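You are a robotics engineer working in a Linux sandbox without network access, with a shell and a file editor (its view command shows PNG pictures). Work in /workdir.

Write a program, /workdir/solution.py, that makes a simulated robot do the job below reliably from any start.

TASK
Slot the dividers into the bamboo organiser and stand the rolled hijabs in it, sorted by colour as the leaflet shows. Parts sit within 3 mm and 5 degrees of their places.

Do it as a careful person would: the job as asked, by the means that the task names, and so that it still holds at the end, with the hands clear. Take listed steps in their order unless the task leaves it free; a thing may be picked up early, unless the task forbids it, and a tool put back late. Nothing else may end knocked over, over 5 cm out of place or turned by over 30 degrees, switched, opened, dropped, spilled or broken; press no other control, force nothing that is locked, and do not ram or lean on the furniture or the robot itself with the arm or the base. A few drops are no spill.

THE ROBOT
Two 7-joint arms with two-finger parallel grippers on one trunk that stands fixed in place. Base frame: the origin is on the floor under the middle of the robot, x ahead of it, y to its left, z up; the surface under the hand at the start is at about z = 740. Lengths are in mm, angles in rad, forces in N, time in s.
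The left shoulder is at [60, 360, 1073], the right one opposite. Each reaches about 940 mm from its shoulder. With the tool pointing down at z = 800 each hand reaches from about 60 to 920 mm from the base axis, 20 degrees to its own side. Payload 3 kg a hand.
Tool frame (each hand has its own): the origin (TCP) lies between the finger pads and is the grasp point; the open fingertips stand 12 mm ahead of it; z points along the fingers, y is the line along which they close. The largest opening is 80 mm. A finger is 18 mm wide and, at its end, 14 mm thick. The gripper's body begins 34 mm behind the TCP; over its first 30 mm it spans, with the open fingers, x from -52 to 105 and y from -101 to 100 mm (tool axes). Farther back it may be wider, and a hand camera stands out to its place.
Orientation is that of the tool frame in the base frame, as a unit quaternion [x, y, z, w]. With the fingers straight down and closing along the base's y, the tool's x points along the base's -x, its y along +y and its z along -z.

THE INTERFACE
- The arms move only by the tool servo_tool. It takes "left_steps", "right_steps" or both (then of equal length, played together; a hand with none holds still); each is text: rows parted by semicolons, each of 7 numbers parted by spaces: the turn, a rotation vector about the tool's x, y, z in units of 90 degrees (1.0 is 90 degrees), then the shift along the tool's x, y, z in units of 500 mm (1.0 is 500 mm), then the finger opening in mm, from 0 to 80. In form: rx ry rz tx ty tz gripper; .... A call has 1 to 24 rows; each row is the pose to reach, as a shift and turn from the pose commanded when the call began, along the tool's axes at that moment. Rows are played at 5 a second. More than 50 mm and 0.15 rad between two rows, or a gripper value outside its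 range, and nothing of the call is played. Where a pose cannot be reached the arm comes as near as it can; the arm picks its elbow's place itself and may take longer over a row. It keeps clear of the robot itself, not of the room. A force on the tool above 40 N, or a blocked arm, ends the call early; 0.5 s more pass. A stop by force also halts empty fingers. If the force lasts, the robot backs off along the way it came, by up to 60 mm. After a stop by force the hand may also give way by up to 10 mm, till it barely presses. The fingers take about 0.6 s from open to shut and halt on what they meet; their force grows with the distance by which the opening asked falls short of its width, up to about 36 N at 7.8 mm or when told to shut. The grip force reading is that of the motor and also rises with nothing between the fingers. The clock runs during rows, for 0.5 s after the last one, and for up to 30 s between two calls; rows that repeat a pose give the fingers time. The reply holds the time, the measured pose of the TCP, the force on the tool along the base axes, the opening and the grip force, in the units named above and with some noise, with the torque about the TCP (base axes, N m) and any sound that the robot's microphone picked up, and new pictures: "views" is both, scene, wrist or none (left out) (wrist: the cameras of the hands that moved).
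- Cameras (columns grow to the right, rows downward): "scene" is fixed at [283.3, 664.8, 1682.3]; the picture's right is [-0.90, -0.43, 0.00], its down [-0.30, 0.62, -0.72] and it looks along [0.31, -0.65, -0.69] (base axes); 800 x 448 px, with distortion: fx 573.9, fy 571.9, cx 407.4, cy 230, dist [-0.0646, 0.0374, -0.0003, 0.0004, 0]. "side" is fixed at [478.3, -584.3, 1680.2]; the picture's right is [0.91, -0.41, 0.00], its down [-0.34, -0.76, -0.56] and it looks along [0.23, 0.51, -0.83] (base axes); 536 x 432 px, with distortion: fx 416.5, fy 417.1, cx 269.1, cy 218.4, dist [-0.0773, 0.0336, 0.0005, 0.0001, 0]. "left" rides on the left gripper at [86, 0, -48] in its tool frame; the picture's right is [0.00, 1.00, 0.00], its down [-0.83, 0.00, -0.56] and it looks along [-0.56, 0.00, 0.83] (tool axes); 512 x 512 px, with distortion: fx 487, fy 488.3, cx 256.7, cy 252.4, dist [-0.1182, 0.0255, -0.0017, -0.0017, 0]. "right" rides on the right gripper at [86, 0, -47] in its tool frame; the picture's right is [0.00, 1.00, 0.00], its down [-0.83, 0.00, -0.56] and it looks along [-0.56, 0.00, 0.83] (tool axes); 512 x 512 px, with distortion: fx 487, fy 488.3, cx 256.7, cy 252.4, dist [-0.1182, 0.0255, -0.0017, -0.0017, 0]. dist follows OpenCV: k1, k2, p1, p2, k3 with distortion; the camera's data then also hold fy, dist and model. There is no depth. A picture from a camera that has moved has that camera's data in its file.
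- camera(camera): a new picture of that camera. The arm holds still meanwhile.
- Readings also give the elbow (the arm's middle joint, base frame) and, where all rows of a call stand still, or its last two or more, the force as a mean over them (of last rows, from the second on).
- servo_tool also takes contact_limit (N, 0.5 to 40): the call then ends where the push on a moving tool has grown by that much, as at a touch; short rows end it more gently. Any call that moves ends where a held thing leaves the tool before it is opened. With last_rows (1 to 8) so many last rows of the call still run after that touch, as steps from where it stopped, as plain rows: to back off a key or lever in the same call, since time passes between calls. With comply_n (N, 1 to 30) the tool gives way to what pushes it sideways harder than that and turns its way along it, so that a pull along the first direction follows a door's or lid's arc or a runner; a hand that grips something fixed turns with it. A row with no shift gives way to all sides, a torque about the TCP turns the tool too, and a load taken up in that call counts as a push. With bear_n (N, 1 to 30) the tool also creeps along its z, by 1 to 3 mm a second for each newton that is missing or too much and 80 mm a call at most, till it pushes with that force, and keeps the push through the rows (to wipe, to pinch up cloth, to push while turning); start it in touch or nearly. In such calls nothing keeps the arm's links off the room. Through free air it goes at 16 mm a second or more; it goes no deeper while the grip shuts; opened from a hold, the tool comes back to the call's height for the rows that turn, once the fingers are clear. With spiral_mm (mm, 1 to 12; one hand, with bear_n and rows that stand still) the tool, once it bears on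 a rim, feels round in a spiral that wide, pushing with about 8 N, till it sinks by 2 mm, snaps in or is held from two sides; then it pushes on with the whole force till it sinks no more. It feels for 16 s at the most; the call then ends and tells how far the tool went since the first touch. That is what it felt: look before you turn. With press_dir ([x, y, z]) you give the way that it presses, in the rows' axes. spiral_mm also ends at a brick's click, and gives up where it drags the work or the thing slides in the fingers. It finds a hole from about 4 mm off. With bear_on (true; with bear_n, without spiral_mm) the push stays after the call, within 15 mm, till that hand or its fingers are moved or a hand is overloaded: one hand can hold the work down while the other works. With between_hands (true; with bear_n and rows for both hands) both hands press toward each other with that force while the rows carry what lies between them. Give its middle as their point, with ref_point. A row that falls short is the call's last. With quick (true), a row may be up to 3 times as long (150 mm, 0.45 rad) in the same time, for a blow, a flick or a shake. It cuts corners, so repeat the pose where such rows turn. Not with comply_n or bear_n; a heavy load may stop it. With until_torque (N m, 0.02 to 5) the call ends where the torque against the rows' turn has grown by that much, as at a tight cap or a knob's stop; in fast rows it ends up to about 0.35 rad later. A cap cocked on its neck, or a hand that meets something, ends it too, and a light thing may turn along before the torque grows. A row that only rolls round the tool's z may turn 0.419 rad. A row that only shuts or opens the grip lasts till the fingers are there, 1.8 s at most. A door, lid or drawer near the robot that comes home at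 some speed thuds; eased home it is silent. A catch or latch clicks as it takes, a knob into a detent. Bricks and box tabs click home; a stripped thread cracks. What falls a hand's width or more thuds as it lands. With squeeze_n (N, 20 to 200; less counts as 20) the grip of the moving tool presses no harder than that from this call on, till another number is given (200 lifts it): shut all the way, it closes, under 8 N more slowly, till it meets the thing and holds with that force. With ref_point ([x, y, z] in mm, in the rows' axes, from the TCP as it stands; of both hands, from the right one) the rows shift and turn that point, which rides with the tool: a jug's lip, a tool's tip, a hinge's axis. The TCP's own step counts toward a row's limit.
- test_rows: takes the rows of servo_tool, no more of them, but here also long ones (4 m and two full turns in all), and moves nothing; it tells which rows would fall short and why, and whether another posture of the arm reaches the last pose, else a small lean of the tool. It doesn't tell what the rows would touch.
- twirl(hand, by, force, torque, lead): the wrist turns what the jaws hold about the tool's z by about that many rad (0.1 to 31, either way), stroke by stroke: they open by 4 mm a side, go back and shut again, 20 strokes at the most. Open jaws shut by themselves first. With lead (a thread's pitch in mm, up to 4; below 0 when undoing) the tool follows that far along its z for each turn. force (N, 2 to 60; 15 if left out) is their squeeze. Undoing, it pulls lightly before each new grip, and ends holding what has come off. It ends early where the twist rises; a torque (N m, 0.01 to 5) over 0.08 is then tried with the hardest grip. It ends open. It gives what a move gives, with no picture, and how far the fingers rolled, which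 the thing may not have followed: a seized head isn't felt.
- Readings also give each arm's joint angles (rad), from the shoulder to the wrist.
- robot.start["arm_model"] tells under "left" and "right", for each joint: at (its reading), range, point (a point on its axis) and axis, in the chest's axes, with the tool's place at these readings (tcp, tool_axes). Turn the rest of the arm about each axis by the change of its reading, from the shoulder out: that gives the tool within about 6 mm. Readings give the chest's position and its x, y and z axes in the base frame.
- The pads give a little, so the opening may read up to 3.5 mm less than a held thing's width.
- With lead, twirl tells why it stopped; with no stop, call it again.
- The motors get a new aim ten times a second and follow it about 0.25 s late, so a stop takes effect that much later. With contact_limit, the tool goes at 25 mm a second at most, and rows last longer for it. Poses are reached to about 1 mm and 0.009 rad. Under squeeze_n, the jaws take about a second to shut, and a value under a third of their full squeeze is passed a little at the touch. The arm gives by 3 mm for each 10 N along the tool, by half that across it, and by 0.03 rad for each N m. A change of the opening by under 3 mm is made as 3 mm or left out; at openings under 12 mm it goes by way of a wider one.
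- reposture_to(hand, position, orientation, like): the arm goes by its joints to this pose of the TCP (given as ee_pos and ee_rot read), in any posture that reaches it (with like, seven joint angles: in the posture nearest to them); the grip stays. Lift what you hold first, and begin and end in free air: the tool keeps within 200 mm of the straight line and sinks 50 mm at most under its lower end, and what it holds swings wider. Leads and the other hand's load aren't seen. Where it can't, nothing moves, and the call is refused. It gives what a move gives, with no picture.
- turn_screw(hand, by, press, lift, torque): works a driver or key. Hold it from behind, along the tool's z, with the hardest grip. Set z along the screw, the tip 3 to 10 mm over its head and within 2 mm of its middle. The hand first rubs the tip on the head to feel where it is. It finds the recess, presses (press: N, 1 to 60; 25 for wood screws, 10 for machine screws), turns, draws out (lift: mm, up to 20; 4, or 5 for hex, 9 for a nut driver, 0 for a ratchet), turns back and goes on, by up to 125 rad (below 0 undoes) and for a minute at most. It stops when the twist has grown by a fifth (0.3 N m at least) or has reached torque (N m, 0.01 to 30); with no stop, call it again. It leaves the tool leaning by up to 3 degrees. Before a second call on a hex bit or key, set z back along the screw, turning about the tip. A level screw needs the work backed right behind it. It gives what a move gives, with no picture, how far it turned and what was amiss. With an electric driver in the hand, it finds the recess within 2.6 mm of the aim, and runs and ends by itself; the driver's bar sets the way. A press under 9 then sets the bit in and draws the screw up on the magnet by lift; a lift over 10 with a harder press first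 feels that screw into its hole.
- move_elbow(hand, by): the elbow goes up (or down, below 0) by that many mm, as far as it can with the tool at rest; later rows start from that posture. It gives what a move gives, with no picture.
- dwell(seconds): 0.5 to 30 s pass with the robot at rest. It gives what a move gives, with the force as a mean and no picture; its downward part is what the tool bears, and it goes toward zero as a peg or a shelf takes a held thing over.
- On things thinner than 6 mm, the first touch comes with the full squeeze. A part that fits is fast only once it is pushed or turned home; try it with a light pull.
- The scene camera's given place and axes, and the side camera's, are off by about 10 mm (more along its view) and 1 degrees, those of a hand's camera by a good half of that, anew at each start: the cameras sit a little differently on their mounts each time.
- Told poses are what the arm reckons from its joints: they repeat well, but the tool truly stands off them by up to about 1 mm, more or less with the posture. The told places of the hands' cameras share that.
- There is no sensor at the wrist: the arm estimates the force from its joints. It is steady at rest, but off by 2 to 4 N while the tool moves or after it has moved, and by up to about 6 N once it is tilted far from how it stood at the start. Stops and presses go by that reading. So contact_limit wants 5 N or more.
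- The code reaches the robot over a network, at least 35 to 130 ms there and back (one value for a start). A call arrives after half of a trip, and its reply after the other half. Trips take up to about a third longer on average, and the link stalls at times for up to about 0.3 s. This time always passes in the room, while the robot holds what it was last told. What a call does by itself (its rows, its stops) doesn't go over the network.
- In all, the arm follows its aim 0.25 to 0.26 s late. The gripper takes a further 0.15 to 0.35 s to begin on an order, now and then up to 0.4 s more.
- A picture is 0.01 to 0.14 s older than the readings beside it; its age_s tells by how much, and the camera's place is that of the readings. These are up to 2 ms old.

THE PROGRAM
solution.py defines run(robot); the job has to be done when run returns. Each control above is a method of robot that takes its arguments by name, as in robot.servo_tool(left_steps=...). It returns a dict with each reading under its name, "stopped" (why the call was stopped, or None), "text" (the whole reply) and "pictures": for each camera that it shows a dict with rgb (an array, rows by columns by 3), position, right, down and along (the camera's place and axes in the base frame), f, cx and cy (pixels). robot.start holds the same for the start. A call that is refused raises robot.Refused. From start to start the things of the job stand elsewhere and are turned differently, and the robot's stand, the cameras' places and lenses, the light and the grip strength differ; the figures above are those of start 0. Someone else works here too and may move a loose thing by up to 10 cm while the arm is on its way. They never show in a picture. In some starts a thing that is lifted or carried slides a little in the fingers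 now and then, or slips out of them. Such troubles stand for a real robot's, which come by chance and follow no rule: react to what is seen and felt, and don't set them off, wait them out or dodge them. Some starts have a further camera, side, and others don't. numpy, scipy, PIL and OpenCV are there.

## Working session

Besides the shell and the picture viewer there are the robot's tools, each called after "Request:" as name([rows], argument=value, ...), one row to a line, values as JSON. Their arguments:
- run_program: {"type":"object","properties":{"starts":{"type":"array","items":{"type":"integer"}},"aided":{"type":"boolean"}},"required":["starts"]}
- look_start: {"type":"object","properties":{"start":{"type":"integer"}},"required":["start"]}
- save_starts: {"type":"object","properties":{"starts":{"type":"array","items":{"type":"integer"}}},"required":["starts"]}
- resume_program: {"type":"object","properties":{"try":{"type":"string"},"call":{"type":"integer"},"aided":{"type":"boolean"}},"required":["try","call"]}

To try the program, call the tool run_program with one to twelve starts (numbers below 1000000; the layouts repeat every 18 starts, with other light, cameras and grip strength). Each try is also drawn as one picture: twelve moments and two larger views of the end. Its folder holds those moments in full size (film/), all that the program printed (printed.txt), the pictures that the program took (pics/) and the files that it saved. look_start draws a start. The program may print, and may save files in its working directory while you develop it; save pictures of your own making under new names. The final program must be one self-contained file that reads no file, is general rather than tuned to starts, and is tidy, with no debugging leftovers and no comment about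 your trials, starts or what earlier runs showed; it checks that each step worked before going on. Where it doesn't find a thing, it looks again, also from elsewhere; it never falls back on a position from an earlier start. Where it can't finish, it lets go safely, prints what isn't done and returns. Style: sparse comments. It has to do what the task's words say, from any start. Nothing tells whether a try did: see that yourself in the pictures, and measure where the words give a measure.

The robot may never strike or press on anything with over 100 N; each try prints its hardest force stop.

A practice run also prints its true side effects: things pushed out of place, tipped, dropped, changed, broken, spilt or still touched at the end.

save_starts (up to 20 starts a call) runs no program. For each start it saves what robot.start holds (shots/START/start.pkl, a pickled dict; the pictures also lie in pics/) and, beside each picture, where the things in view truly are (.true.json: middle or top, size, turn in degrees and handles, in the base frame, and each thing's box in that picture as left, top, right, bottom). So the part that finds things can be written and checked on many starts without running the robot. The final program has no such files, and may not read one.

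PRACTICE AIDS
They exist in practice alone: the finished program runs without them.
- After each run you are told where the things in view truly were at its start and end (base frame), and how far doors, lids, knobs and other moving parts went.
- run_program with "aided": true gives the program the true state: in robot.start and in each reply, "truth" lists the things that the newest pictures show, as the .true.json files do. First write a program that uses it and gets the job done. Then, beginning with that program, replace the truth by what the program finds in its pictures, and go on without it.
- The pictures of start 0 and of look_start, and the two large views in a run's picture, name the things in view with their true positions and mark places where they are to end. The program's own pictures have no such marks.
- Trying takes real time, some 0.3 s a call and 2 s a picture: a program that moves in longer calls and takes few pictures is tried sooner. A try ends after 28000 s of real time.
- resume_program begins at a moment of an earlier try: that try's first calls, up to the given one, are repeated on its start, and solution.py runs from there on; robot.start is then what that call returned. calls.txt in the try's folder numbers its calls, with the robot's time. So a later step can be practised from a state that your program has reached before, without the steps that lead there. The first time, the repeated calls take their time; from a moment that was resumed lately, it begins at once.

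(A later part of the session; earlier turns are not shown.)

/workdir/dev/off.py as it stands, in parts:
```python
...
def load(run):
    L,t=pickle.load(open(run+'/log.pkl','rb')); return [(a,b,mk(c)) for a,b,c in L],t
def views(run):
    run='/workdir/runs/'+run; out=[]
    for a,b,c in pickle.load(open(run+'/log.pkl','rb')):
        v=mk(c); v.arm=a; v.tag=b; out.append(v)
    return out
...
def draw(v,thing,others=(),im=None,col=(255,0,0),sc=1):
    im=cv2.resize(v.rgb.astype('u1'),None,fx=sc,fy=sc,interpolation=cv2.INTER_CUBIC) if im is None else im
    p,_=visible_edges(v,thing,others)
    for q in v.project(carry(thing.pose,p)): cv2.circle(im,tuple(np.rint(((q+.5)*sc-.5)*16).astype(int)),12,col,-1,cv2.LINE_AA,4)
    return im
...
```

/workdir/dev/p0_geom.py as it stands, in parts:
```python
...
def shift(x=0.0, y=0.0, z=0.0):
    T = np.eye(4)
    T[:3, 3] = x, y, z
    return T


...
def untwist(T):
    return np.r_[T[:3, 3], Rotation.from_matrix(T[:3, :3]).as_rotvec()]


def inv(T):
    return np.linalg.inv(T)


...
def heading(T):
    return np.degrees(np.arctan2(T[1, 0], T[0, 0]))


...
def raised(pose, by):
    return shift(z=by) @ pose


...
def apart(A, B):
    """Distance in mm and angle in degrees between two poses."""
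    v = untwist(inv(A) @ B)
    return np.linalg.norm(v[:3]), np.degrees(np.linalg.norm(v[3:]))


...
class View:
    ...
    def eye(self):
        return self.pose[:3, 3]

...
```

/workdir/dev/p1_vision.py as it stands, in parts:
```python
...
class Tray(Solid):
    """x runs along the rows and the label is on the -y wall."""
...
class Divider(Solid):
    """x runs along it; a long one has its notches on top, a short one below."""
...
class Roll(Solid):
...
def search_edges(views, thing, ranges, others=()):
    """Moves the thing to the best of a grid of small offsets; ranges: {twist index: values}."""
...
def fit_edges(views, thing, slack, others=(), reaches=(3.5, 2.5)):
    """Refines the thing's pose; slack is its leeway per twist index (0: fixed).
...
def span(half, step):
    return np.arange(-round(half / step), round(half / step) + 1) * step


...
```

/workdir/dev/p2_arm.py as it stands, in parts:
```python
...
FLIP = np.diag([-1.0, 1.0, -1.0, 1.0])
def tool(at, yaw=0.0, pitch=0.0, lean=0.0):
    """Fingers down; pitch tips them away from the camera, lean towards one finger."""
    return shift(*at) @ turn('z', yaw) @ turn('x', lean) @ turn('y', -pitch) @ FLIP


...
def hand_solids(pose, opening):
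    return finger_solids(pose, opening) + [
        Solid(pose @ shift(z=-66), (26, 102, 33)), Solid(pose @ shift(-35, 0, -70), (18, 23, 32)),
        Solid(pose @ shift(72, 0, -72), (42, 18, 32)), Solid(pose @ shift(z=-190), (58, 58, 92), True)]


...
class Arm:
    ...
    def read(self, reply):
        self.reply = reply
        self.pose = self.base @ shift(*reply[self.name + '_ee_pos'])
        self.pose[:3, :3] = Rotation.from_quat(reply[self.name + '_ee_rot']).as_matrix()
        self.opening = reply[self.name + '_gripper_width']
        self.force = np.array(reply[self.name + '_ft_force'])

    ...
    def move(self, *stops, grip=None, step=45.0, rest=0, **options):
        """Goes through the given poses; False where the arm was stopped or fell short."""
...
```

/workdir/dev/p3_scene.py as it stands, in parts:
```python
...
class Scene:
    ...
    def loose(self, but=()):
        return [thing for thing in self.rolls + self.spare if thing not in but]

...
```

```bash
cd /workdir; sed -n '17,60p' runs/012_start7/dbg.txt | cut -c1-130; echo; sed -n '17,50p' runs/012_start0/dbg.txt | cut -c1-130;  grep -B6 -m2 NOTE runs/012_start4/dbg.txt | cut -c1-130
```

```text
  #16 look right call 36 view [ 0.1  0.4 -0.1  1.4  0.   1.8 -0. ]
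  #17 look right call 38 view [ 0.1 -0.4 -0.   2.3 -0.   1.6  0. ]
  #18 look left call 41 view [ 0.4  0.5  0.1  1.6 -0.   1.   0.5]
  #19 look left call 43 view [0.5 0.7 0.2 1.1 0.1 1.7 0.7]
  #20 look left call 46 fetch_divider [ 0.1  0.8  0.3  1.4 -0.2  1.  -1.1]
   hover left 0.88 102 48.0 0
  #21 look left call 53 spot [ 0.2  0.7  0.6  1.7 -0.5  0.9 -2.1]
  #22 look right call 54 spot [ 0.5 -0.1 -0.5  2.2  0.3  1.  -1.7]
   hold 0.92 160
   off [-1.7 -1.4  1.6  0.4 -0.4 -0.1]
   settle [-1.8 -1.7  0.4]
   settle [-0.3 -0.1 -0.4]
  !! call 58 left insert stopped: stopped in row 8 (left hand): the force on the tool changed by as much as was asked; the command
  NOTE slotting divider 1 it didn't go into its grooves
  #23 look right call 63 view [ 0.6  0.3 -0.2  1.7  0.2  1.6  0.3]
  #24 look left call 67 spot [-0.1  0.8  0.9  1.7 -0.8  1.  -1.9]
  #25 look right call 68 spot [ 0.5 -0.1 -0.4  2.2  0.3  1.  -1.7]
   hold 0.92 159
   off [-5.3  0.4  3.5 -0.1  5.1  0.2]
  #26 look left call 70 spot [-0.   0.8  0.9  1.7 -0.8  1.  -1.9]
  #27 look right call 71 spot [ 0.5 -0.1 -0.4  2.2  0.3  1.  -1.7]
   hold 0.97 161
   off [ 0.9  0.   0.8  0.2  0.4 -0.1]
   settle [-1.5 -1.7  0.4]
   settle [ 0.1  0.3 -0.2]
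  !! call 74 left insert stopped: stopped in row 8 (left hand): the force on the tool changed by as much as was asked; the command
  NOTE slotting divider 1 it didn't go into its grooves
  #28 look right call 79 view [ 0.6  0.3 -0.2  1.7  0.2  1.6  0.4]
  #29 look left call 83 spot [-1.9 -0.7  2.5  1.7  0.5  0.8 -2.6]
  #30 look right call 84 spot [ 0.4 -0.1 -0.3  2.2  0.3  1.  -1.8]
   hold 0.98 161
   off [-5.  -1.7  0.2 -0.1  2.3  0.1]
  #31 look left call 86 spot [-1.9 -0.7  2.5  1.8  0.5  0.8 -2.6]
  #32 look right call 87 spot [ 0.4 -0.1 -0.3  2.2  0.3  1.  -1.8]
   hold 0.99 161
   off [ 0.1  0.2  0.2 -0.1 -0.  -0.1]
   settle [-1.9 -1.8  0.7]
   settle [-0.   0.1 -0.2]
  !! call 91 left insert stopped: stopped in row 7 (left hand): the force on the tool changed by as much as was asked; the command
  NOTE slotting divider 1 it didn't go into its grooves
  #33 look right call 96 view [ 0.5  0.3 -0.1  1.7  0.2  1.6  0.4]
  #34 look left call 100 spot [-1.8 -0.7  2.4  1.8  0.5  0.8 -2.6]
  #35 look right call 101 spot [ 0.4 -0.1 -0.3  2.2  0.3  1.  -1.8]
   hold 0.94 161

  #16 look right call 36 view [0.  0.5 0.  1.2 0.  1.7 0. ]
  #17 look right call 38 view [ 0.  -0.1  0.   2.1  0.   1.6  0. ]
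  #18 look left call 41 view [ 0.   0.8  0.6  1.2 -0.4  1.2  0.6]
  #19 look left call 43 view [ 0.2  0.9  0.6  0.9 -0.1  1.6  1.2]
  #20 look left call 46 fetch_divider [ 0.1  1.2  0.7  0.8 -0.7  1.1 -1. ]
   hover left 0.84 102 0.0 -9
  #21 look left call 53 spot [ 0.1  1.   0.8  1.2 -0.7  1.2 -0.6]
  #22 look right call 54 spot [ 0.3 -0.3 -0.   2.6  0.1  0.7 -0.5]
   hold 0.97 102
   off [ 0.3  3.8  3.6 -0.5 -0.9  1.1]
  #23 look left call 56 spot [ 0.1  1.   0.8  1.2 -0.7  1.2 -0.7]
  #24 look right call 57 spot [ 0.3 -0.3 -0.   2.6  0.1  0.7 -0.5]
   hold 0.97 105
   off [-0.4 -0.4 -0.4  0.1 -0.   0.2]
   settle [ 1.3 -0.2 -0.8]
   settle [ 0.1 -0.3  0.7]
  !! call 61 left insert stopped: stopped in row 6 (left hand): the force on the tool changed by as much as was asked; the command
  NOTE slotting divider 1 it didn't go into its grooves
  #25 look right call 65 view [0.3 0.6 0.1 1.2 0.1 1.7 0.4]
  #26 look left call 69 spot [-2.1 -1.   2.5  1.2  0.6  1.1 -1.3]
  #27 look right call 70 spot [ 0.3 -0.3 -0.   2.5  0.2  0.7 -0.5]
   hold 0.98 108
   off [ 4.4 -1.  -9.5  0.2 -8.7 -0.6]
  #28 look left call 72 spot [-2.1 -0.9  2.4  1.3  0.8  1.1 -1.4]
  #29 look right call 73 spot [ 0.3 -0.3 -0.   2.5  0.2  0.7 -0.5]
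   hold 0.99 117
   off [-0.5  0.3 -0.6 -0.   0.1  0.2]
   settle [ 0.7 -0.6 -0.3]
   settle [0.3 0.4 0.2]
  !! call 76 left insert stopped: stopped in row 8 (left hand): the force on the tool changed by as much as was asked; the command
  NOTE slotting divider 1 it didn't go into its grooves
  #30 look right call 80 view [0.3 0.6 0.1 1.2 0.1 1.7 0.4]
  #31 look left call 84 spot [-2.  -0.9  2.4  1.3  0.8  1.1 -1.4]
  #32 look right call 85 spot [ 0.3 -0.3  0.   2.6  0.2  0.7 -0.5]
  #46 look right call 136 view [ 0.3  0.6  0.1  1.5 -0.1  1.1  0.4]
  #47 look right call 138 view [0.4 0.6 0.2 1.2 0.1 1.7 0.6]
  #48 look right call 141 fetch_divider [ 0.1  0.9  0.3  1.2 -0.4  0.9 -1.1]
   hover right 0.91 68 0.0 -9
  #49 look right call 148 spot [ 0.4  0.4  0.2  2.  -0.1  0.7  0.6]
  #50 look left call 149 spot [ 0.2 -0.   0.   2.1  0.3  1.  -1.5]
  NOTE slotting divider 5 the organiser has been moved
  #51 look left call 153 view [0.4 0.5 0.1 1.4 0.2 1.6 0.5]
  #52 look right call 156 spot [ 0.3  0.4  0.2  2.  -0.1  0.7  0.7]
  #53 look left call 157 spot [ 0.2 -0.   0.1  2.1  0.3  1.  -1.5]
  NOTE slotting divider 5 the organiser has been moved
```

```bash
cd /workdir; cat > dev/t14.py <<'E'
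exec(open('dev/off.py').read())
for run in sys.argv[1:]:
  V=views(run); C={(c[0],c[2]):c for c in pickle.load(open('runs/'+run+'/calls.pkl','rb'))}
  for k,v in enumerate(V[:48]):
    c=C.get((v.call,v.arm))
    if c is None: continue
    T=shift(*c[5]); T[:3,:3]=Rotation.from_quat(c[6]).as_matrix()
    tr=[t for t in v.truth if 'divider' in t['name'] and t['centre'][2]>830]; tt=[t for t in v.truth if 'organ' in t['name']]
    print(run,k,v.arm,untwist(inv(T)@v.told@inv(v.camera))*[1,1,1,57,57,57],(v.tool@v.held[2])[:3,3],tr and tr[0]['centre'],v.tray[0][:2,3],'%.1f'%heading(v.tray[0]),tt and (tt[0]['centre'][:2],tt[0]['yaw']))
E
python3 dev/t14.py 012_start7 012_start0 | head -40
```

```text
(no output)
```

```bash
cd /workdir; python3 - <<'E'
import pickle
C=pickle.load(open('runs/012_start7/calls.pkl','rb'))
for c in C[:14]: print(c[0],c[2],c[5],c[6],[ (t['centre'],t['yaw'],t['tilt']) for t in c[9] if ('divider' in t['name'] and t['centre'][2]>790) or 'organ' in t['name']])
import inspect
E
python3 - <<'E'
exec(open('dev/off.py').read())
V=views('012_start7')
for v in V[20:28]: print(v.call,v.arm,v.tool[:3,3],Rotation.from_matrix(v.tool[:3,:3]).as_quat().round(4).tolist(),v.tray[0][:2,3],heading(v.tray[0]), v.base[:3,3], v.held and (v.tool@v.held[2])[:3,3])
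E
```

```text
51 left [757.7, 124.5, 821.6] [0.688, 0.726, -0.001, -0.001] [([553.0, -100.0, 772.0], 6.0, 0), ([761.0, 75.0, 794.0], -87.0, 1)]
52 left [594.4, -60.7, 889.2] [0.998, 0.057, 0.0, 0.0] [([553.0, -100.0, 772.0], 6.0, 0), ([547.0, -67.0, 862.0], -174.0, 0)]
55 left [596.5, -58.8, 863.4] [0.998, 0.057, -0.004, 0.001] [([553.0, -100.0, 772.0], 6.0, 0), ([549.0, -65.0, 836.0], -174.0, 0)]
56 left [595.0, -60.4, 864.2] [0.998, 0.057, -0.001, 0.005] [([553.0, -100.0, 772.0], 6.0, 0), ([547.0, -67.0, 837.0], -174.0, 1)]
57 left [596.7, -59.8, 849.2] [0.998, 0.058, -0.004, 0.005] [([552.0, -100.0, 772.0], 6.0, 0), ([548.0, -66.0, 824.0], -174.0, 3)]
58 left [596.0, -59.9, 831.5] [0.998, 0.058, -0.004, 0.005] [([549.0, -100.0, 772.0], 7.0, 0), ([545.0, -67.0, 812.0], -174.0, 9)]
59 left [594.3, -60.3, 949.7] [0.998, 0.058, -0.002, 0.005] [([549.0, -100.0, 772.0], 7.0, 0), ([544.0, -67.0, 930.0], -174.0, 9)]
60 left [405.0, 371.9, 1063.7] [0.181, 0.983, 0.001, 0.002] [([549.0, -100.0, 772.0], 7.0, 0), ([454.0, 353.0, 1044.0], -21.0, 9)]
61 left [379.7, 430.9, 1080.1] [0.003, 1.0, 0.001, 0.001] [([549.0, -100.0, 772.0], 7.0, 0), ([432.0, 431.0, 1060.0], -1.0, 9)]
62 left [379.7, 430.5, 1079.9] [0.003, 1.0, 0.001, 0.002] [([549.0, -100.0, 772.0], 7.0, 0), ([432.0, 430.0, 1060.0], -1.0, 9)]
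64 left [379.7, 430.4, 1079.9] [0.004, 1.0, 0.001, 0.002] [([549.0, -100.0, 772.0], 7.0, 0), ([432.0, 430.0, 1060.0], -1.0, 9)]
65 left [547.0, 37.9, 978.8] [0.786, 0.618, 0.002, 0.003] [([549.0, -100.0, 772.0], 7.0, 0), ([536.0, -12.0, 956.0], -104.0, 6)]
66 left [588.8, -59.7, 887.4] [0.998, 0.062, 0.001, 0.003] [([549.0, -100.0, 772.0], 7.0, 0), ([539.0, -67.0, 865.0], -173.0, 5)]
69 left [592.8, -60.0, 889.2] [0.997, 0.058, 0.043, -0.002] [([549.0, -100.0, 772.0], 7.0, 0), ([546.0, -66.0, 862.0], -173.0, 0)]
46 left [757.99 119.63 873.55] [0.6876, 0.7261, -0.0008, -0.0006] [551.07 -99.05] 6.331741385521078 [0. 0. 0.] None
53 left [592.98 -62.33 889.69] [0.9984, 0.0569, -0.0004, -0.0008] [551.07 -99.05] 6.331741385521078 [0. 0. 0.] [545.26 -67.73 861.73]
54 right [ 572.31 -276.86 1057.68] [0.7383, -0.6605, -0.1016, -0.0911] [551.07 -99.05] 6.331741385521078 [-0.94 -1.39  0.  ] None
63 right [ 554.93 -100.06 1050.  ] [-0.0015, 0.9765, 0.0005, -0.2153] [550.61 -98.34] 6.362363888075909 [-0.94 -1.39  0.  ] None
67 left [587.29 -61.29 888.  ] [0.9981, 0.0622, 0.0004, 0.0031] [547.08 -97.84] 6.952363011116354 [0. 0. 0.] [539.93 -67.82 861.82]
68 right [ 570.11 -274.68 1058.42] [0.7408, -0.6574, -0.1032, -0.0912] [547.08 -97.84] 6.952363011116354 [-0.94 -1.39  0.  ] None
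70 left [591.29 -61.54 889.43] [0.9974, 0.0586, 0.0425, -0.0021] [547.1  -97.99] 6.878975966922283 [0. 0. 0.] [543.98 -65.97 862.86]
71 right [ 570.02 -274.98 1058.42] [0.7408, -0.6575, -0.1031, -0.0912] [547.1  -97.99] 6.878975966922283 [-0.94 -1.39  0.  ] None
```

```bash
cd /workdir; sed -i 's/c=C.get((v.call,v.arm))/c=C.get((v.call-1,v.arm))/; s/V\[:48\]/V/' dev/t14.py; python3 - <<'E'
s=open('dev/t14.py').read()
a=s.index("    tr=[")
s=s[:a]+"    print(run,k,v.arm,'%4d'%heading(T@FLIP),untwist(inv(T)@v.told@inv(v.camera))*[1,1,1,57,57,57],(inv(T)@v.told)[:3,3],v.camera[:3,3])\n"
open('dev/t14.py','w').write(s)
E
python3 dev/t14.py 011_start7 | head -22; python3 dev/t14.py 011_start6 | head -12
```

```text
011_start7 21 left    6 [-0.17 -0.23 -0.32 -0.01  0.02  0.01] [ 86.44  -0.98 -46.73] [ 86.62  -0.77 -46.37]
011_start7 23 left    6 [ 0.01  0.16 -0.37 -0.05 -0.02 -0.02] [ 86.65  -0.67 -46.72] [ 86.62  -0.77 -46.37]
011_start7 30 left    6 [-0.25  0.36 -0.02  0.04  0.02 -0.03] [ 86.36  -0.41 -46.42] [ 86.62  -0.77 -46.37]
011_start7 32 left    6 [ 0.04  0.38 -0.15 -0.01  0.04  0.03] [ 86.63  -0.35 -46.59] [ 86.62  -0.77 -46.37]
011_start7 39 right   96 [-1.11 -0.35 -0.06  0.11 -0.08 -0.01] [ 84.84   0.48 -47.86] [ 85.89   0.75 -47.93]
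011_start7 41 right   96 [-0.98 -0.96  0.21 -0.04 -0.03 -0.02] [ 84.93  -0.27 -47.67] [ 85.89   0.75 -47.93]
011_start7 44 right   96 [-0.87 -0.32  0.01 -0.01 -0.07 -0.02] [ 85.08   0.4  -47.8 ] [ 85.89   0.75 -47.93]
011_start7 51 right   96 [-1.08 -0.57  0.09 -0.03 -0.09  0.01] [ 84.88   0.16 -47.7 ] [ 85.89   0.75 -47.93]
011_start7 53 right   96 [-1.16 -0.87  0.1   0.03 -0.16 -0.  ] [ 84.86  -0.1  -47.58] [ 85.89   0.75 -47.93]
011_start7 60 right   96 [-1.28 -0.88  0.05  0.02 -0.15 -0.  ] [ 84.73  -0.11 -47.65] [ 85.89   0.75 -47.93]
011_start7 68 right   51 [-0.6  -0.19 -0.11 -0.01 -0.04  0.06] [ 85.32   0.65 -47.98] [ 85.89   0.75 -47.93]
011_start7 72 left -128 [-1.75  0.47 -0.35  0.14  0.02  0.05] [ 84.86  -0.11 -46.75] [ 86.62  -0.77 -46.37]
011_start7 76 right   51 [-0.85 -0.25 -0.13 -0.03 -0.02 -0.02] [ 85.05   0.45 -48.03] [ 85.89   0.75 -47.93]
011_start7 80 right   51 [-0.77  0.22  0.36 -0.04 -0.09 -0.01] [ 85.2    0.93 -47.43] [ 85.89   0.75 -47.93]
011_start7 84 left  -38 [-0.71 -0.18 -0.33 -0.06 -0.04 -0.01] [ 85.95  -1.01 -46.64] [ 86.62  -0.77 -46.37]
011_start7 88 right   51 [-0.7   0.28 -0.03 -0.02  0.01  0.04] [ 85.18   1.07 -47.97] [ 85.89   0.75 -47.93]
011_start7 92 left  -38 [-0.92 -0.43 -0.34  0.09  0.05 -0.02] [ 85.66  -1.15 -46.79] [ 86.62  -0.77 -46.37]
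011_start7 96 right   51 [-0.71 -0.    0.2   0.09 -0.03  0.06] [ 85.2    0.92 -47.68] [ 85.89   0.75 -47.93]
011_start6 21 left  -89 [ 1.37  1.02 -0.15  0.12  0.02  0.07] [ 86.06   1.49 -46.67] [ 84.7    0.26 -46.49]
011_start6 28 left  -89 [ 1.53  0.83 -0.21  0.05 -0.04 -0.04] [ 86.27   1.08 -46.64] [ 84.7    0.26 -46.49]
011_start6 30 left  -90 [ 2.1   0.44 -0.31 -0.    0.05  0.03] [ 86.77   0.74 -46.88] [ 84.7    0.26 -46.49]
011_start6 32 left  -89 [ 1.57  0.74 -0.13 -0.03 -0.06 -0.06] [ 86.33   0.88 -46.52] [ 84.7    0.26 -46.49]
011_start6 34 left  -89 [ 1.29  0.77 -0.11  0.12 -0.   -0.04] [ 86.     1.08 -46.6 ] [ 84.7    0.26 -46.49]
011_start6 41 right    0 [ 0.22  0.11  0.01 -0.05 -0.02  0.03] [ 86.42  -0.95 -47.89] [ 86.17  -1.07 -47.94]
011_start6 48 right    0 [-0.04  0.23  0.09 -0.01  0.03  0.07] [ 86.11  -0.74 -47.9 ] [ 86.17  -1.07 -47.94]
011_start6 55 right    0 [ 0.1  -0.02  0.04 -0.03  0.05 -0.05] [ 86.23  -1.19 -47.97] [ 86.17  -1.07 -47.94]
011_start6 61 right   45 [ 0.67  0.73  0.13 -0.04 -0.02 -0.03] [ 86.86  -0.42 -47.78] [ 86.17  -1.07 -47.94]
011_start6 65 left  -44 [ 0.37  0.6  -0.14 -0.03 -0.1  -0.  ] [ 85.15   0.83 -46.49] [ 84.7    0.26 -46.49]
011_start6 69 right   45 [ 0.81  0.26 -0.21  0.06 -0.01  0.01] [ 87.    -0.73 -48.14] [ 86.17  -1.07 -47.94]
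011_start6 73 left  -44 [ 0.53  1.09  0.12  0.1  -0.03  0.02] [ 85.26   1.45 -46.34] [ 84.7    0.26 -46.49]
```

```bash
cd /workdir; cat > solution.py <<'E'
import numpy as np
def run(robot):
    def show(r, t): print(t, r['time'], r['left_ee_pos'], r['left_joint angles'], r['left_gripper_width'], r['stopped'], [l for l in r['text'].split('\n') if ':' not in l[:20]][:3])
    show(robot.start, 'start')
    r = robot.servo_tool(left_steps=';'.join('0 0 0 0 0 %f 0' % (-k * .08) for k in range(1, 5))); show(r, 'up')
    for p in ([570, 500, 1080], [570, 500, 1080]):
        try:
            r = robot.reposture_to(hand='left', position=p, orientation=[0, 1, 0, 0], like=[-0.3, 0, 0, 2.1, 0, 1.0, -0.3]); show(r, 'rep')
        except robot.Refused as e: print('refused', e)
    r = robot.camera(camera='left'); print(list(r))
    r = robot.servo_tool(left_steps='0 0 0 0 0 0 0', views='wrist'); print(list(r), list(r['pictures']))
E
cat > dev/t15.py <<'E'
exec(open('dev/off.py').read())
V=views(sys.argv[1]); k=int(sys.argv[2]); own,v=V[k],V[k+1]
sc=Scene(); sc.tray=Tray(*own.tray); sc.rolls=[Roll(p) for p,c in own.rolls]; sc.spare=[Divider(own.tool@own.held[2],own.held[1][0]>100)]
v.blockers+=hand_solids(own.tool,own.opening)
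t=Tray(sc.tray.pose); print(fit_edges([own],t,(1.5,1.5,0,0,0,.002),sc.loose(),reaches=(7,3))); a=draw(own,t,sc.loose())
t=Tray(sc.tray.pose); search_edges([v],t,{0:span(6,1),1:span(6,1),5:span(.02,.01)},sc.loose()); print(fit_edges([v],t,(3,3,2,.004,.004,.02),sc.loose()),apart(t.pose,sc.tray.pose))
show([a,draw(v,t,sc.loose())],2,1)
E
python3 dev/t15.py 012_start4 49
```

```text
(np.float64(0.9555555555555556), 90)
(np.float64(1.0), 176) (np.float64(6.009812529353421), np.float64(0.09507337531744185))
```

Request:
resume_program(try="012_start7", call=82)

```text
start 7: the program ran to its end; ended at 149 s after 5 calls; force stops 0; side effects: long divider0 is still touched; picture: runs/013_start7/film.png
truly, at the start (base frame, mm): bamboo organiser middle [553.0, -100.0, 772.0], turned 6.0 degrees; long divider middle [762.0, 73.0, 775.0], turned -87.0 degrees; long divider middle [797.0, 75.0, 775.0], turned -87.0 degrees; short divider middle [737.0, -262.0, 775.0], turned -86.0 degrees; short divider middle [772.0, -259.0, 775.0], turned -86.0 degrees; short divider middle [807.0, -256.0, 775.0], turned -86.0 degrees; rolled hijab middle [530.0, -325.0, 786.0], turned -56.0 degrees; rolled hijab middle [395.0, 77.0, 786.0], turned -85.0 degrees; rolled hijab middle [579.0, -446.0, 786.0], turned -34.0 degrees; rolled hijab middle [613.0, 163.0, 786.0], turned -179.0 degrees; rolled hijab middle [687.0, 70.0, 786.0], turned 44.0 degrees; rolled hijab middle [478.0, -450.0, 786.0], turned -70.0 degrees; rolled hijab middle [699.0, 177.0, 786.0], turned -93.0 degrees; rolled hijab middle [740.0, -450.0, 786.0], turned -42.0 degrees; rolled hijab middle [378.0, -325.0, 786.0], turned -106.0 degrees; rolled hijab middle [522.0, 169.0, 786.0],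 turned 123.0 degrees
truly, at the end (base frame, mm): bamboo organiser middle [548.0, -100.0, 772.0], turned 7.0 degrees; long divider middle [525.0, -69.0, 1021.0], turned -173.0 degrees; long divider middle [797.0, 75.0, 775.0], turned -87.0 degrees; short divider middle [737.0, -262.0, 775.0], turned -86.0 degrees; short divider middle [772.0, -259.0, 775.0], turned -86.0 degrees; short divider middle [807.0, -256.0, 775.0], turned -86.0 degrees; rolled hijab middle [530.0, -325.0, 786.0], turned -56.0 degrees; rolled hijab middle [395.0, 77.0, 786.0], turned -85.0 degrees; rolled hijab middle [579.0, -446.0, 786.0], turned -34.0 degrees; rolled hijab middle [613.0, 163.0, 786.0], turned -179.0 degrees; rolled hijab middle [687.0, 70.0, 786.0], turned 44.0 degrees; rolled hijab middle [478.0, -450.0, 786.0], turned -70.0 degrees; rolled hijab middle [699.0, 177.0, 786.0], turned -93.0 degrees; rolled hijab middle [740.0, -450.0, 786.0], turned -42.0 degrees; rolled hijab middle [378.0, -325.0, 786.0], turned -106.0 degrees; rolled hijab middle [522.0, 169.0, 786.0], turned 123.0 degrees
start 146.9 [588.2, -62.1, 888.5] [-1.874, -0.695, 2.477, 1.747, 0.483, 0.805, -2.615] 3.6 None ["left joints allow a turn about the tool's z of: [1.222, -4.887]"]
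up 148.3 [573.8, -62.2, 1048.2] [-1.751, -0.457, 2.33, 1.684, 0.305, 1.079, -2.512] 3.6 None ["left joints allow a turn about the tool's z of: [1.222, -4.887]"]
refused it found no way there; nothing moved
refused it found no way there; nothing moved
['stopped', 'text', 'taken', 'pictures']
['stopped', 'text', 'time', 'left_ee_pos', 'left_ee_rot', 'left_ft_force', 'left_mean force', 'left_moment', 'left_gripper_width', 'left_grip_force', 'left_joint angles', 'left_elbow', 'right_ee_pos', 'right_ee_rot', 'right_ft_force', 'right_mean force', 'right_moment', 'right_gripper_width', 'right_grip_force', 'right_joint angles', 'right_elbow', "left joints allow a turn about the tool's z of", 'chest position', 'chest axes', 'pictures'] ['left']
```

View /workdir/pics/a.png

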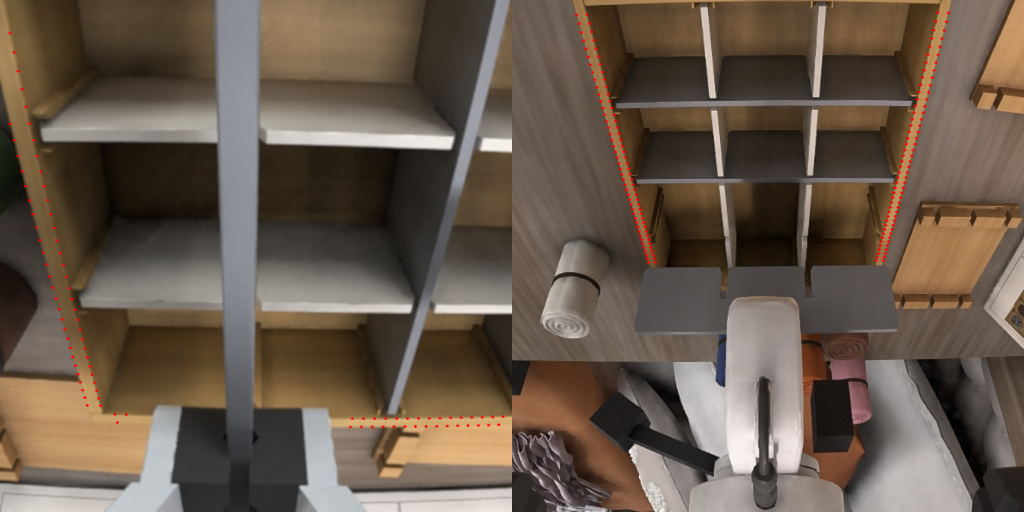

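```bash
cd /workdir; cat dev/p0_geom.py dev/p2_arm.py > solution.py; cat >> solution.py <<'E'
import pickle
def run(robot):
    r = robot.start
    a = Arm.__new__(Arm); a.robot, a.name, a.side, a.base, a.held = robot, 'left', 1, np.eye(4), None
    a.shoulder = np.array([60, 360, 1073.]); a.span, a.wrist_back, a.wrist_out = 719, 207, 88
    a.read(r); a.aim = a.pose; a.grip = 0
    def show(t): r = a.reply; print(t, r['time'], r['left_ee_pos'], r['left_joint angles'], r['stopped'])
    a.move(raised(a.aim, 190)); show('up')
    for p in ([570, 500, 1080], [480, 430, 1080], [380, 430, 1080]):
        a.move(tool(p)); show('at')
        try:
            a.read(robot.reposture_to(hand='left', position=p, orientation=[0, 1, 0, 0], like=[-0.3, 0, 0, 2.1, 0, 1.0, -0.3])); a.aim = a.pose; show('rep')
        except robot.Refused as e: print('refused', e)
    a.move(tool([600, -60, 930], -170)); show('out')
    a.move(tool([570, 500, 1080])); show('back')
    a.move(tool([600, -60, 930], -170)); show('out')
    a.move(tool([380, 100, 900], 0)); show('near')
    a.move(tool([600, -60, 930], -170)); show('out')
    a.move(tool([380, 100, 900], 0)); show('near')
    a.read(robot.move_elbow(hand='left', by=200)); show('elbow')
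    a.move(tool([600, -60, 930], -170)); show('out')
    a.read(robot.move_elbow(hand='left', by=200)); show('elbow')
E
```

```text
(no output)
```

Request:
resume_program(try="012_start7", call=82)

```text
start 7: the program ran to its end; ended at 202 s after 24 calls; force stops 0; side effects: long divider0 is still touched; picture: runs/014_start7/film.png
truly, at the start (base frame, mm): bamboo organiser middle [553.0, -100.0, 772.0], turned 6.0 degrees; long divider middle [762.0, 73.0, 775.0], turned -87.0 degrees; long divider middle [797.0, 75.0, 775.0], turned -87.0 degrees; short divider middle [737.0, -262.0, 775.0], turned -86.0 degrees; short divider middle [772.0, -259.0, 775.0], turned -86.0 degrees; short divider middle [807.0, -256.0, 775.0], turned -86.0 degrees; rolled hijab middle [530.0, -325.0, 786.0], turned -56.0 degrees; rolled hijab middle [395.0, 77.0, 786.0], turned -85.0 degrees; rolled hijab middle [579.0, -446.0, 786.0], turned -34.0 degrees; rolled hijab middle [613.0, 163.0, 786.0], turned -179.0 degrees; rolled hijab middle [687.0, 70.0, 786.0], turned 44.0 degrees; rolled hijab middle [478.0, -450.0, 786.0], turned -70.0 degrees; rolled hijab middle [699.0, 177.0, 786.0], turned -93.0 degrees; rolled hijab middle [740.0, -450.0, 786.0], turned -42.0 degrees; rolled hijab middle [378.0, -325.0, 786.0], turned -106.0 degrees; rolled hijab middle [522.0, 169.0, 786.0], turned 123.0 degrees
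truly, at the end (base frame, mm): bamboo organiser middle [548.0, -100.0, 772.0], turned 7.0 degrees; long divider middle [552.0, -69.0, 903.0], turned -170.0 degrees; long divider middle [797.0, 75.0, 775.0], turned -87.0 degrees; short divider middle [737.0, -262.0, 775.0], turned -86.0 degrees; short divider middle [772.0, -259.0, 775.0], turned -86.0 degrees; short divider middle [807.0, -256.0, 775.0], turned -86.0 degrees; rolled hijab middle [530.0, -325.0, 786.0], turned -56.0 degrees; rolled hijab middle [395.0, 77.0, 786.0], turned -85.0 degrees; rolled hijab middle [579.0, -446.0, 786.0], turned -34.0 degrees; rolled hijab middle [613.0, 163.0, 786.0], turned -179.0 degrees; rolled hijab middle [687.0, 70.0, 786.0], turned 44.0 degrees; rolled hijab middle [478.0, -450.0, 786.0], turned -70.0 degrees; rolled hijab middle [699.0, 177.0, 786.0], turned -93.0 degrees; rolled hijab middle [740.0, -450.0, 786.0], turned -42.0 degrees; rolled hijab middle [378.0, -325.0, 786.0], turned -106.0 degrees; rolled hijab middle [522.0, 169.0, 786.0], turned 123.0 degrees
up 148.5 [588.2, -62.1, 1079.5] [-1.787, -0.471, 2.327, 1.581, 0.307, 1.164, -2.522] None
at 154.6 [571.1, 499.7, 1081.8] [-2.093, 0.222, 1.888, 2.114, -0.239, 1.103, -0.093] None
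refused it found no way there; nothing moved
at 155.8 [481.3, 430.6, 1080.7] [-2.353, 0.583, 2.29, 2.414, -0.468, 1.182, 0.211] None
refused it found no way there; nothing moved
at 156.9 [381.1, 430.3, 1080.5] [-2.44, 1.009, 2.382, 2.653, -0.639, 1.386, 0.363] None
refused it found no way there; nothing moved
out 162.9 [600.3, -60.6, 930.2] [-0.185, 0.981, 1.159, 1.578, -0.948, 1.23, -1.81] None
back 168.9 [571.2, 500.0, 1080.7] [-1.951, 0.339, 1.784, 2.1, -0.363, 1.143, -0.003] None
out 175.2 [601.1, -59.6, 930.2] [-0.188, 0.981, 1.159, 1.581, -0.946, 1.229, -1.815] None
near 181.1 [381.3, 101.2, 900.0] [-1.29, 0.213, 1.911, 2.672, -0.382, 0.572, 0.953] None
out 187.2 [600.1, -60.1, 930.1] [-0.19, 0.981, 1.161, 1.585, -0.949, 1.225, -1.812] None
near 193.3 [381.3, 100.6, 899.6] [-1.278, 0.215, 1.897, 2.67, -0.379, 0.574, 0.948] None
elbow 194.6 [381.5, 100.5, 899.8] [-1.55, 0.129, 2.197, 2.679, -0.201, 0.546, 0.819] None
out 200.6 [600.6, -59.7, 929.6] [-1.941, -0.674, 2.484, 1.625, 0.461, 1.005, -2.567] None
elbow 201.5 [600.7, -59.5, 929.8] [-2.018, -0.639, 2.583, 1.63, 0.38, 0.984, -2.524] None
```

```bash
cd /workdir; cat dev/p0_geom.py dev/p2_arm.py > solution.py; cat >> solution.py <<'E'
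def run(robot):
    a = Arm(robot, 'left')
    def show(t): r = a.reply; print(t, r['time'], r['left_ee_pos'], r['left_joint angles'], r['stopped'])
    def rep(p, **k):
        try:
            a.read(robot.reposture_to(hand='left', position=p, orientation=[0, 1, 0, 0], **k)); a.aim = a.pose; show('rep')
        except robot.Refused as e: print('refused', e)
    nat = [-0.3, 0, 0, 2.1, 0, 1.0, -0.3]
    rep([570, 500, 1080], like=nat)
    a.move(tool([600, -60, 960], -170)); show('out')
    a.move(tool([570, 500, 1080])); show('back')
    rep([570, 500, 1080], like=nat)
    for k in range(3):
        a.move(tool([600, -60, 960], -170)); show('out')
        a.move(tool([380, 430, 1080])); show('in')
    a.move(tool([570, 500, 1080])); show('back')
    rep([570, 500, 1080], like=nat)
    q = np.array(a.reply['left_joint angles'])
    for k in (.25, .5, .75, 1): rep([570, 500, 1080], like=list(q + k * (nat - q)))
    a.move(tool([600, -60, 960], -170)); show('out')
    a.read(robot.move_elbow(hand='left', by=200)); show('elbow')
    a.move(tool([570, 500, 1080])); show('back')
E
```

```text
(no output)
```

Request:
run_program(starts=[7], aided=true)

```text
start 7: the program ran to its end; ended at 70 s after 29 calls; force stops 0; side effects: none; picture: runs/015_start7/film.png
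truly, at the start (base frame, mm): bamboo organiser middle [553.0, -100.0, 772.0], turned 6.0 degrees; long divider middle [762.0, 73.0, 775.0], turned -87.0 degrees; long divider middle [797.0, 75.0, 775.0], turned -87.0 degrees; short divider middle [737.0, -262.0, 775.0], turned -86.0 degrees; short divider middle [772.0, -259.0, 775.0], turned -86.0 degrees; short divider middle [807.0, -256.0, 775.0], turned -86.0 degrees; rolled hijab middle [530.0, -325.0, 786.0], turned -56.0 degrees; rolled hijab middle [395.0, 77.0, 786.0], turned -85.0 degrees; rolled hijab middle [579.0, -446.0, 786.0], turned -34.0 degrees; rolled hijab middle [613.0, 163.0, 786.0], turned -179.0 degrees; rolled hijab middle [687.0, 70.0, 786.0], turned 44.0 degrees; rolled hijab middle [478.0, -450.0, 786.0], turned -70.0 degrees; rolled hijab middle [699.0, 177.0, 786.0], turned -93.0 degrees; rolled hijab middle [740.0, -450.0, 786.0], turned -42.0 degrees; rolled hijab middle [378.0, -325.0, 786.0], turned -106.0 degrees; rolled hijab middle [522.0, 169.0, 786.0], turned 123.0 degrees
truly, at the end (base frame, mm): bamboo organiser middle [553.0, -100.0, 772.0], turned 6.0 degrees; long divider middle [762.0, 73.0, 775.0], turned -87.0 degrees; long divider middle [797.0, 75.0, 775.0], turned -87.0 degrees; short divider middle [737.0, -262.0, 775.0], turned -86.0 degrees; short divider middle [772.0, -259.0, 775.0], turned -86.0 degrees; short divider middle [807.0, -256.0, 775.0], turned -86.0 degrees; rolled hijab middle [530.0, -325.0, 786.0], turned -56.0 degrees; rolled hijab middle [395.0, 77.0, 786.0], turned -85.0 degrees; rolled hijab middle [579.0, -446.0, 786.0], turned -34.0 degrees; rolled hijab middle [613.0, 163.0, 786.0], turned -179.0 degrees; rolled hijab middle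 [687.0, 70.0, 786.0], turned 44.0 degrees; rolled hijab middle [478.0, -450.0, 786.0], turned -70.0 degrees; rolled hijab middle [699.0, 177.0, 786.0], turned -93.0 degrees; rolled hijab middle [740.0, -450.0, 786.0], turned -42.0 degrees; rolled hijab middle [378.0, -325.0, 786.0], turned -106.0 degrees; rolled hijab middle [522.0, 169.0, 786.0], turned 123.0 degrees
rep 1.9 [569.6, 500.2, 1080.4] [-0.26, -0.061, -0.009, 2.117, 0.003, 1.087, -0.267] None
out 8.0 [598.2, -59.7, 956.8] [0.271, 0.572, 0.473, 1.621, -0.297, 1.023, -2.14] None
back 13.9 [569.9, 499.5, 1079.6] [-0.246, -0.063, -0.019, 2.122, -0.007, 1.077, -0.262] None
rep 14.7 [569.6, 500.2, 1079.4] [-0.248, -0.063, -0.021, 2.121, -0.002, 1.084, -0.269] None
out 20.6 [600.8, -60.2, 960.4] [0.283, 0.572, 0.459, 1.607, -0.29, 1.03, -2.136] None
in 26.5 [380.3, 429.4, 1080.4] [-0.379, -0.728, 0.147, 2.7, 0.112, 1.161, -0.311] None
out 32.9 [601.6, -60.6, 960.7] [0.274, 0.574, 0.468, 1.607, -0.29, 1.028, -2.14] None
in 38.8 [380.1, 429.7, 1080.6] [-0.377, -0.723, 0.143, 2.697, 0.108, 1.168, -0.307] None
out 44.7 [601.9, -60.2, 960.9] [0.276, 0.574, 0.464, 1.607, -0.283, 1.028, -2.142] None
in 50.6 [380.3, 429.5, 1080.4] [-0.377, -0.726, 0.147, 2.7, 0.105, 1.162, -0.304] None
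back 52.1 [570.4, 499.8, 1080.8] [-0.421, -0.059, 0.152, 2.114, 0.005, 1.089, -0.271] None
rep 53.2 [570.3, 499.9, 1080.4] [-0.421, -0.063, 0.152, 2.119, 0.007, 1.084, -0.271] None
rep 54.0 [570.3, 499.9, 1080.4] [-0.421, -0.063, 0.152, 2.119, 0.007, 1.084, -0.271] None
rep 54.8 [570.3, 499.9, 1080.4] [-0.421, -0.063, 0.152, 2.119, 0.007, 1.084, -0.271] None
rep 55.6 [570.3, 499.9, 1080.4] [-0.421, -0.063, 0.152, 2.119, 0.007, 1.084, -0.271] None
rep 56.6 [570.3, 499.9, 1080.4] [-0.421, -0.063, 0.152, 2.119, 0.007, 1.084, -0.271] None
out 62.5 [598.5, -59.5, 962.6] [0.183, 0.595, 0.583, 1.614, -0.36, 1.044, -2.103] None
elbow 63.6 [598.8, -61.0, 962.6] [0.298, 0.559, 0.438, 1.62, -0.258, 1.023, -2.155] None
back 69.5 [569.2, 500.9, 1080.0] [-0.216, -0.061, -0.054, 2.119, 0.002, 1.087, -0.274] None
```

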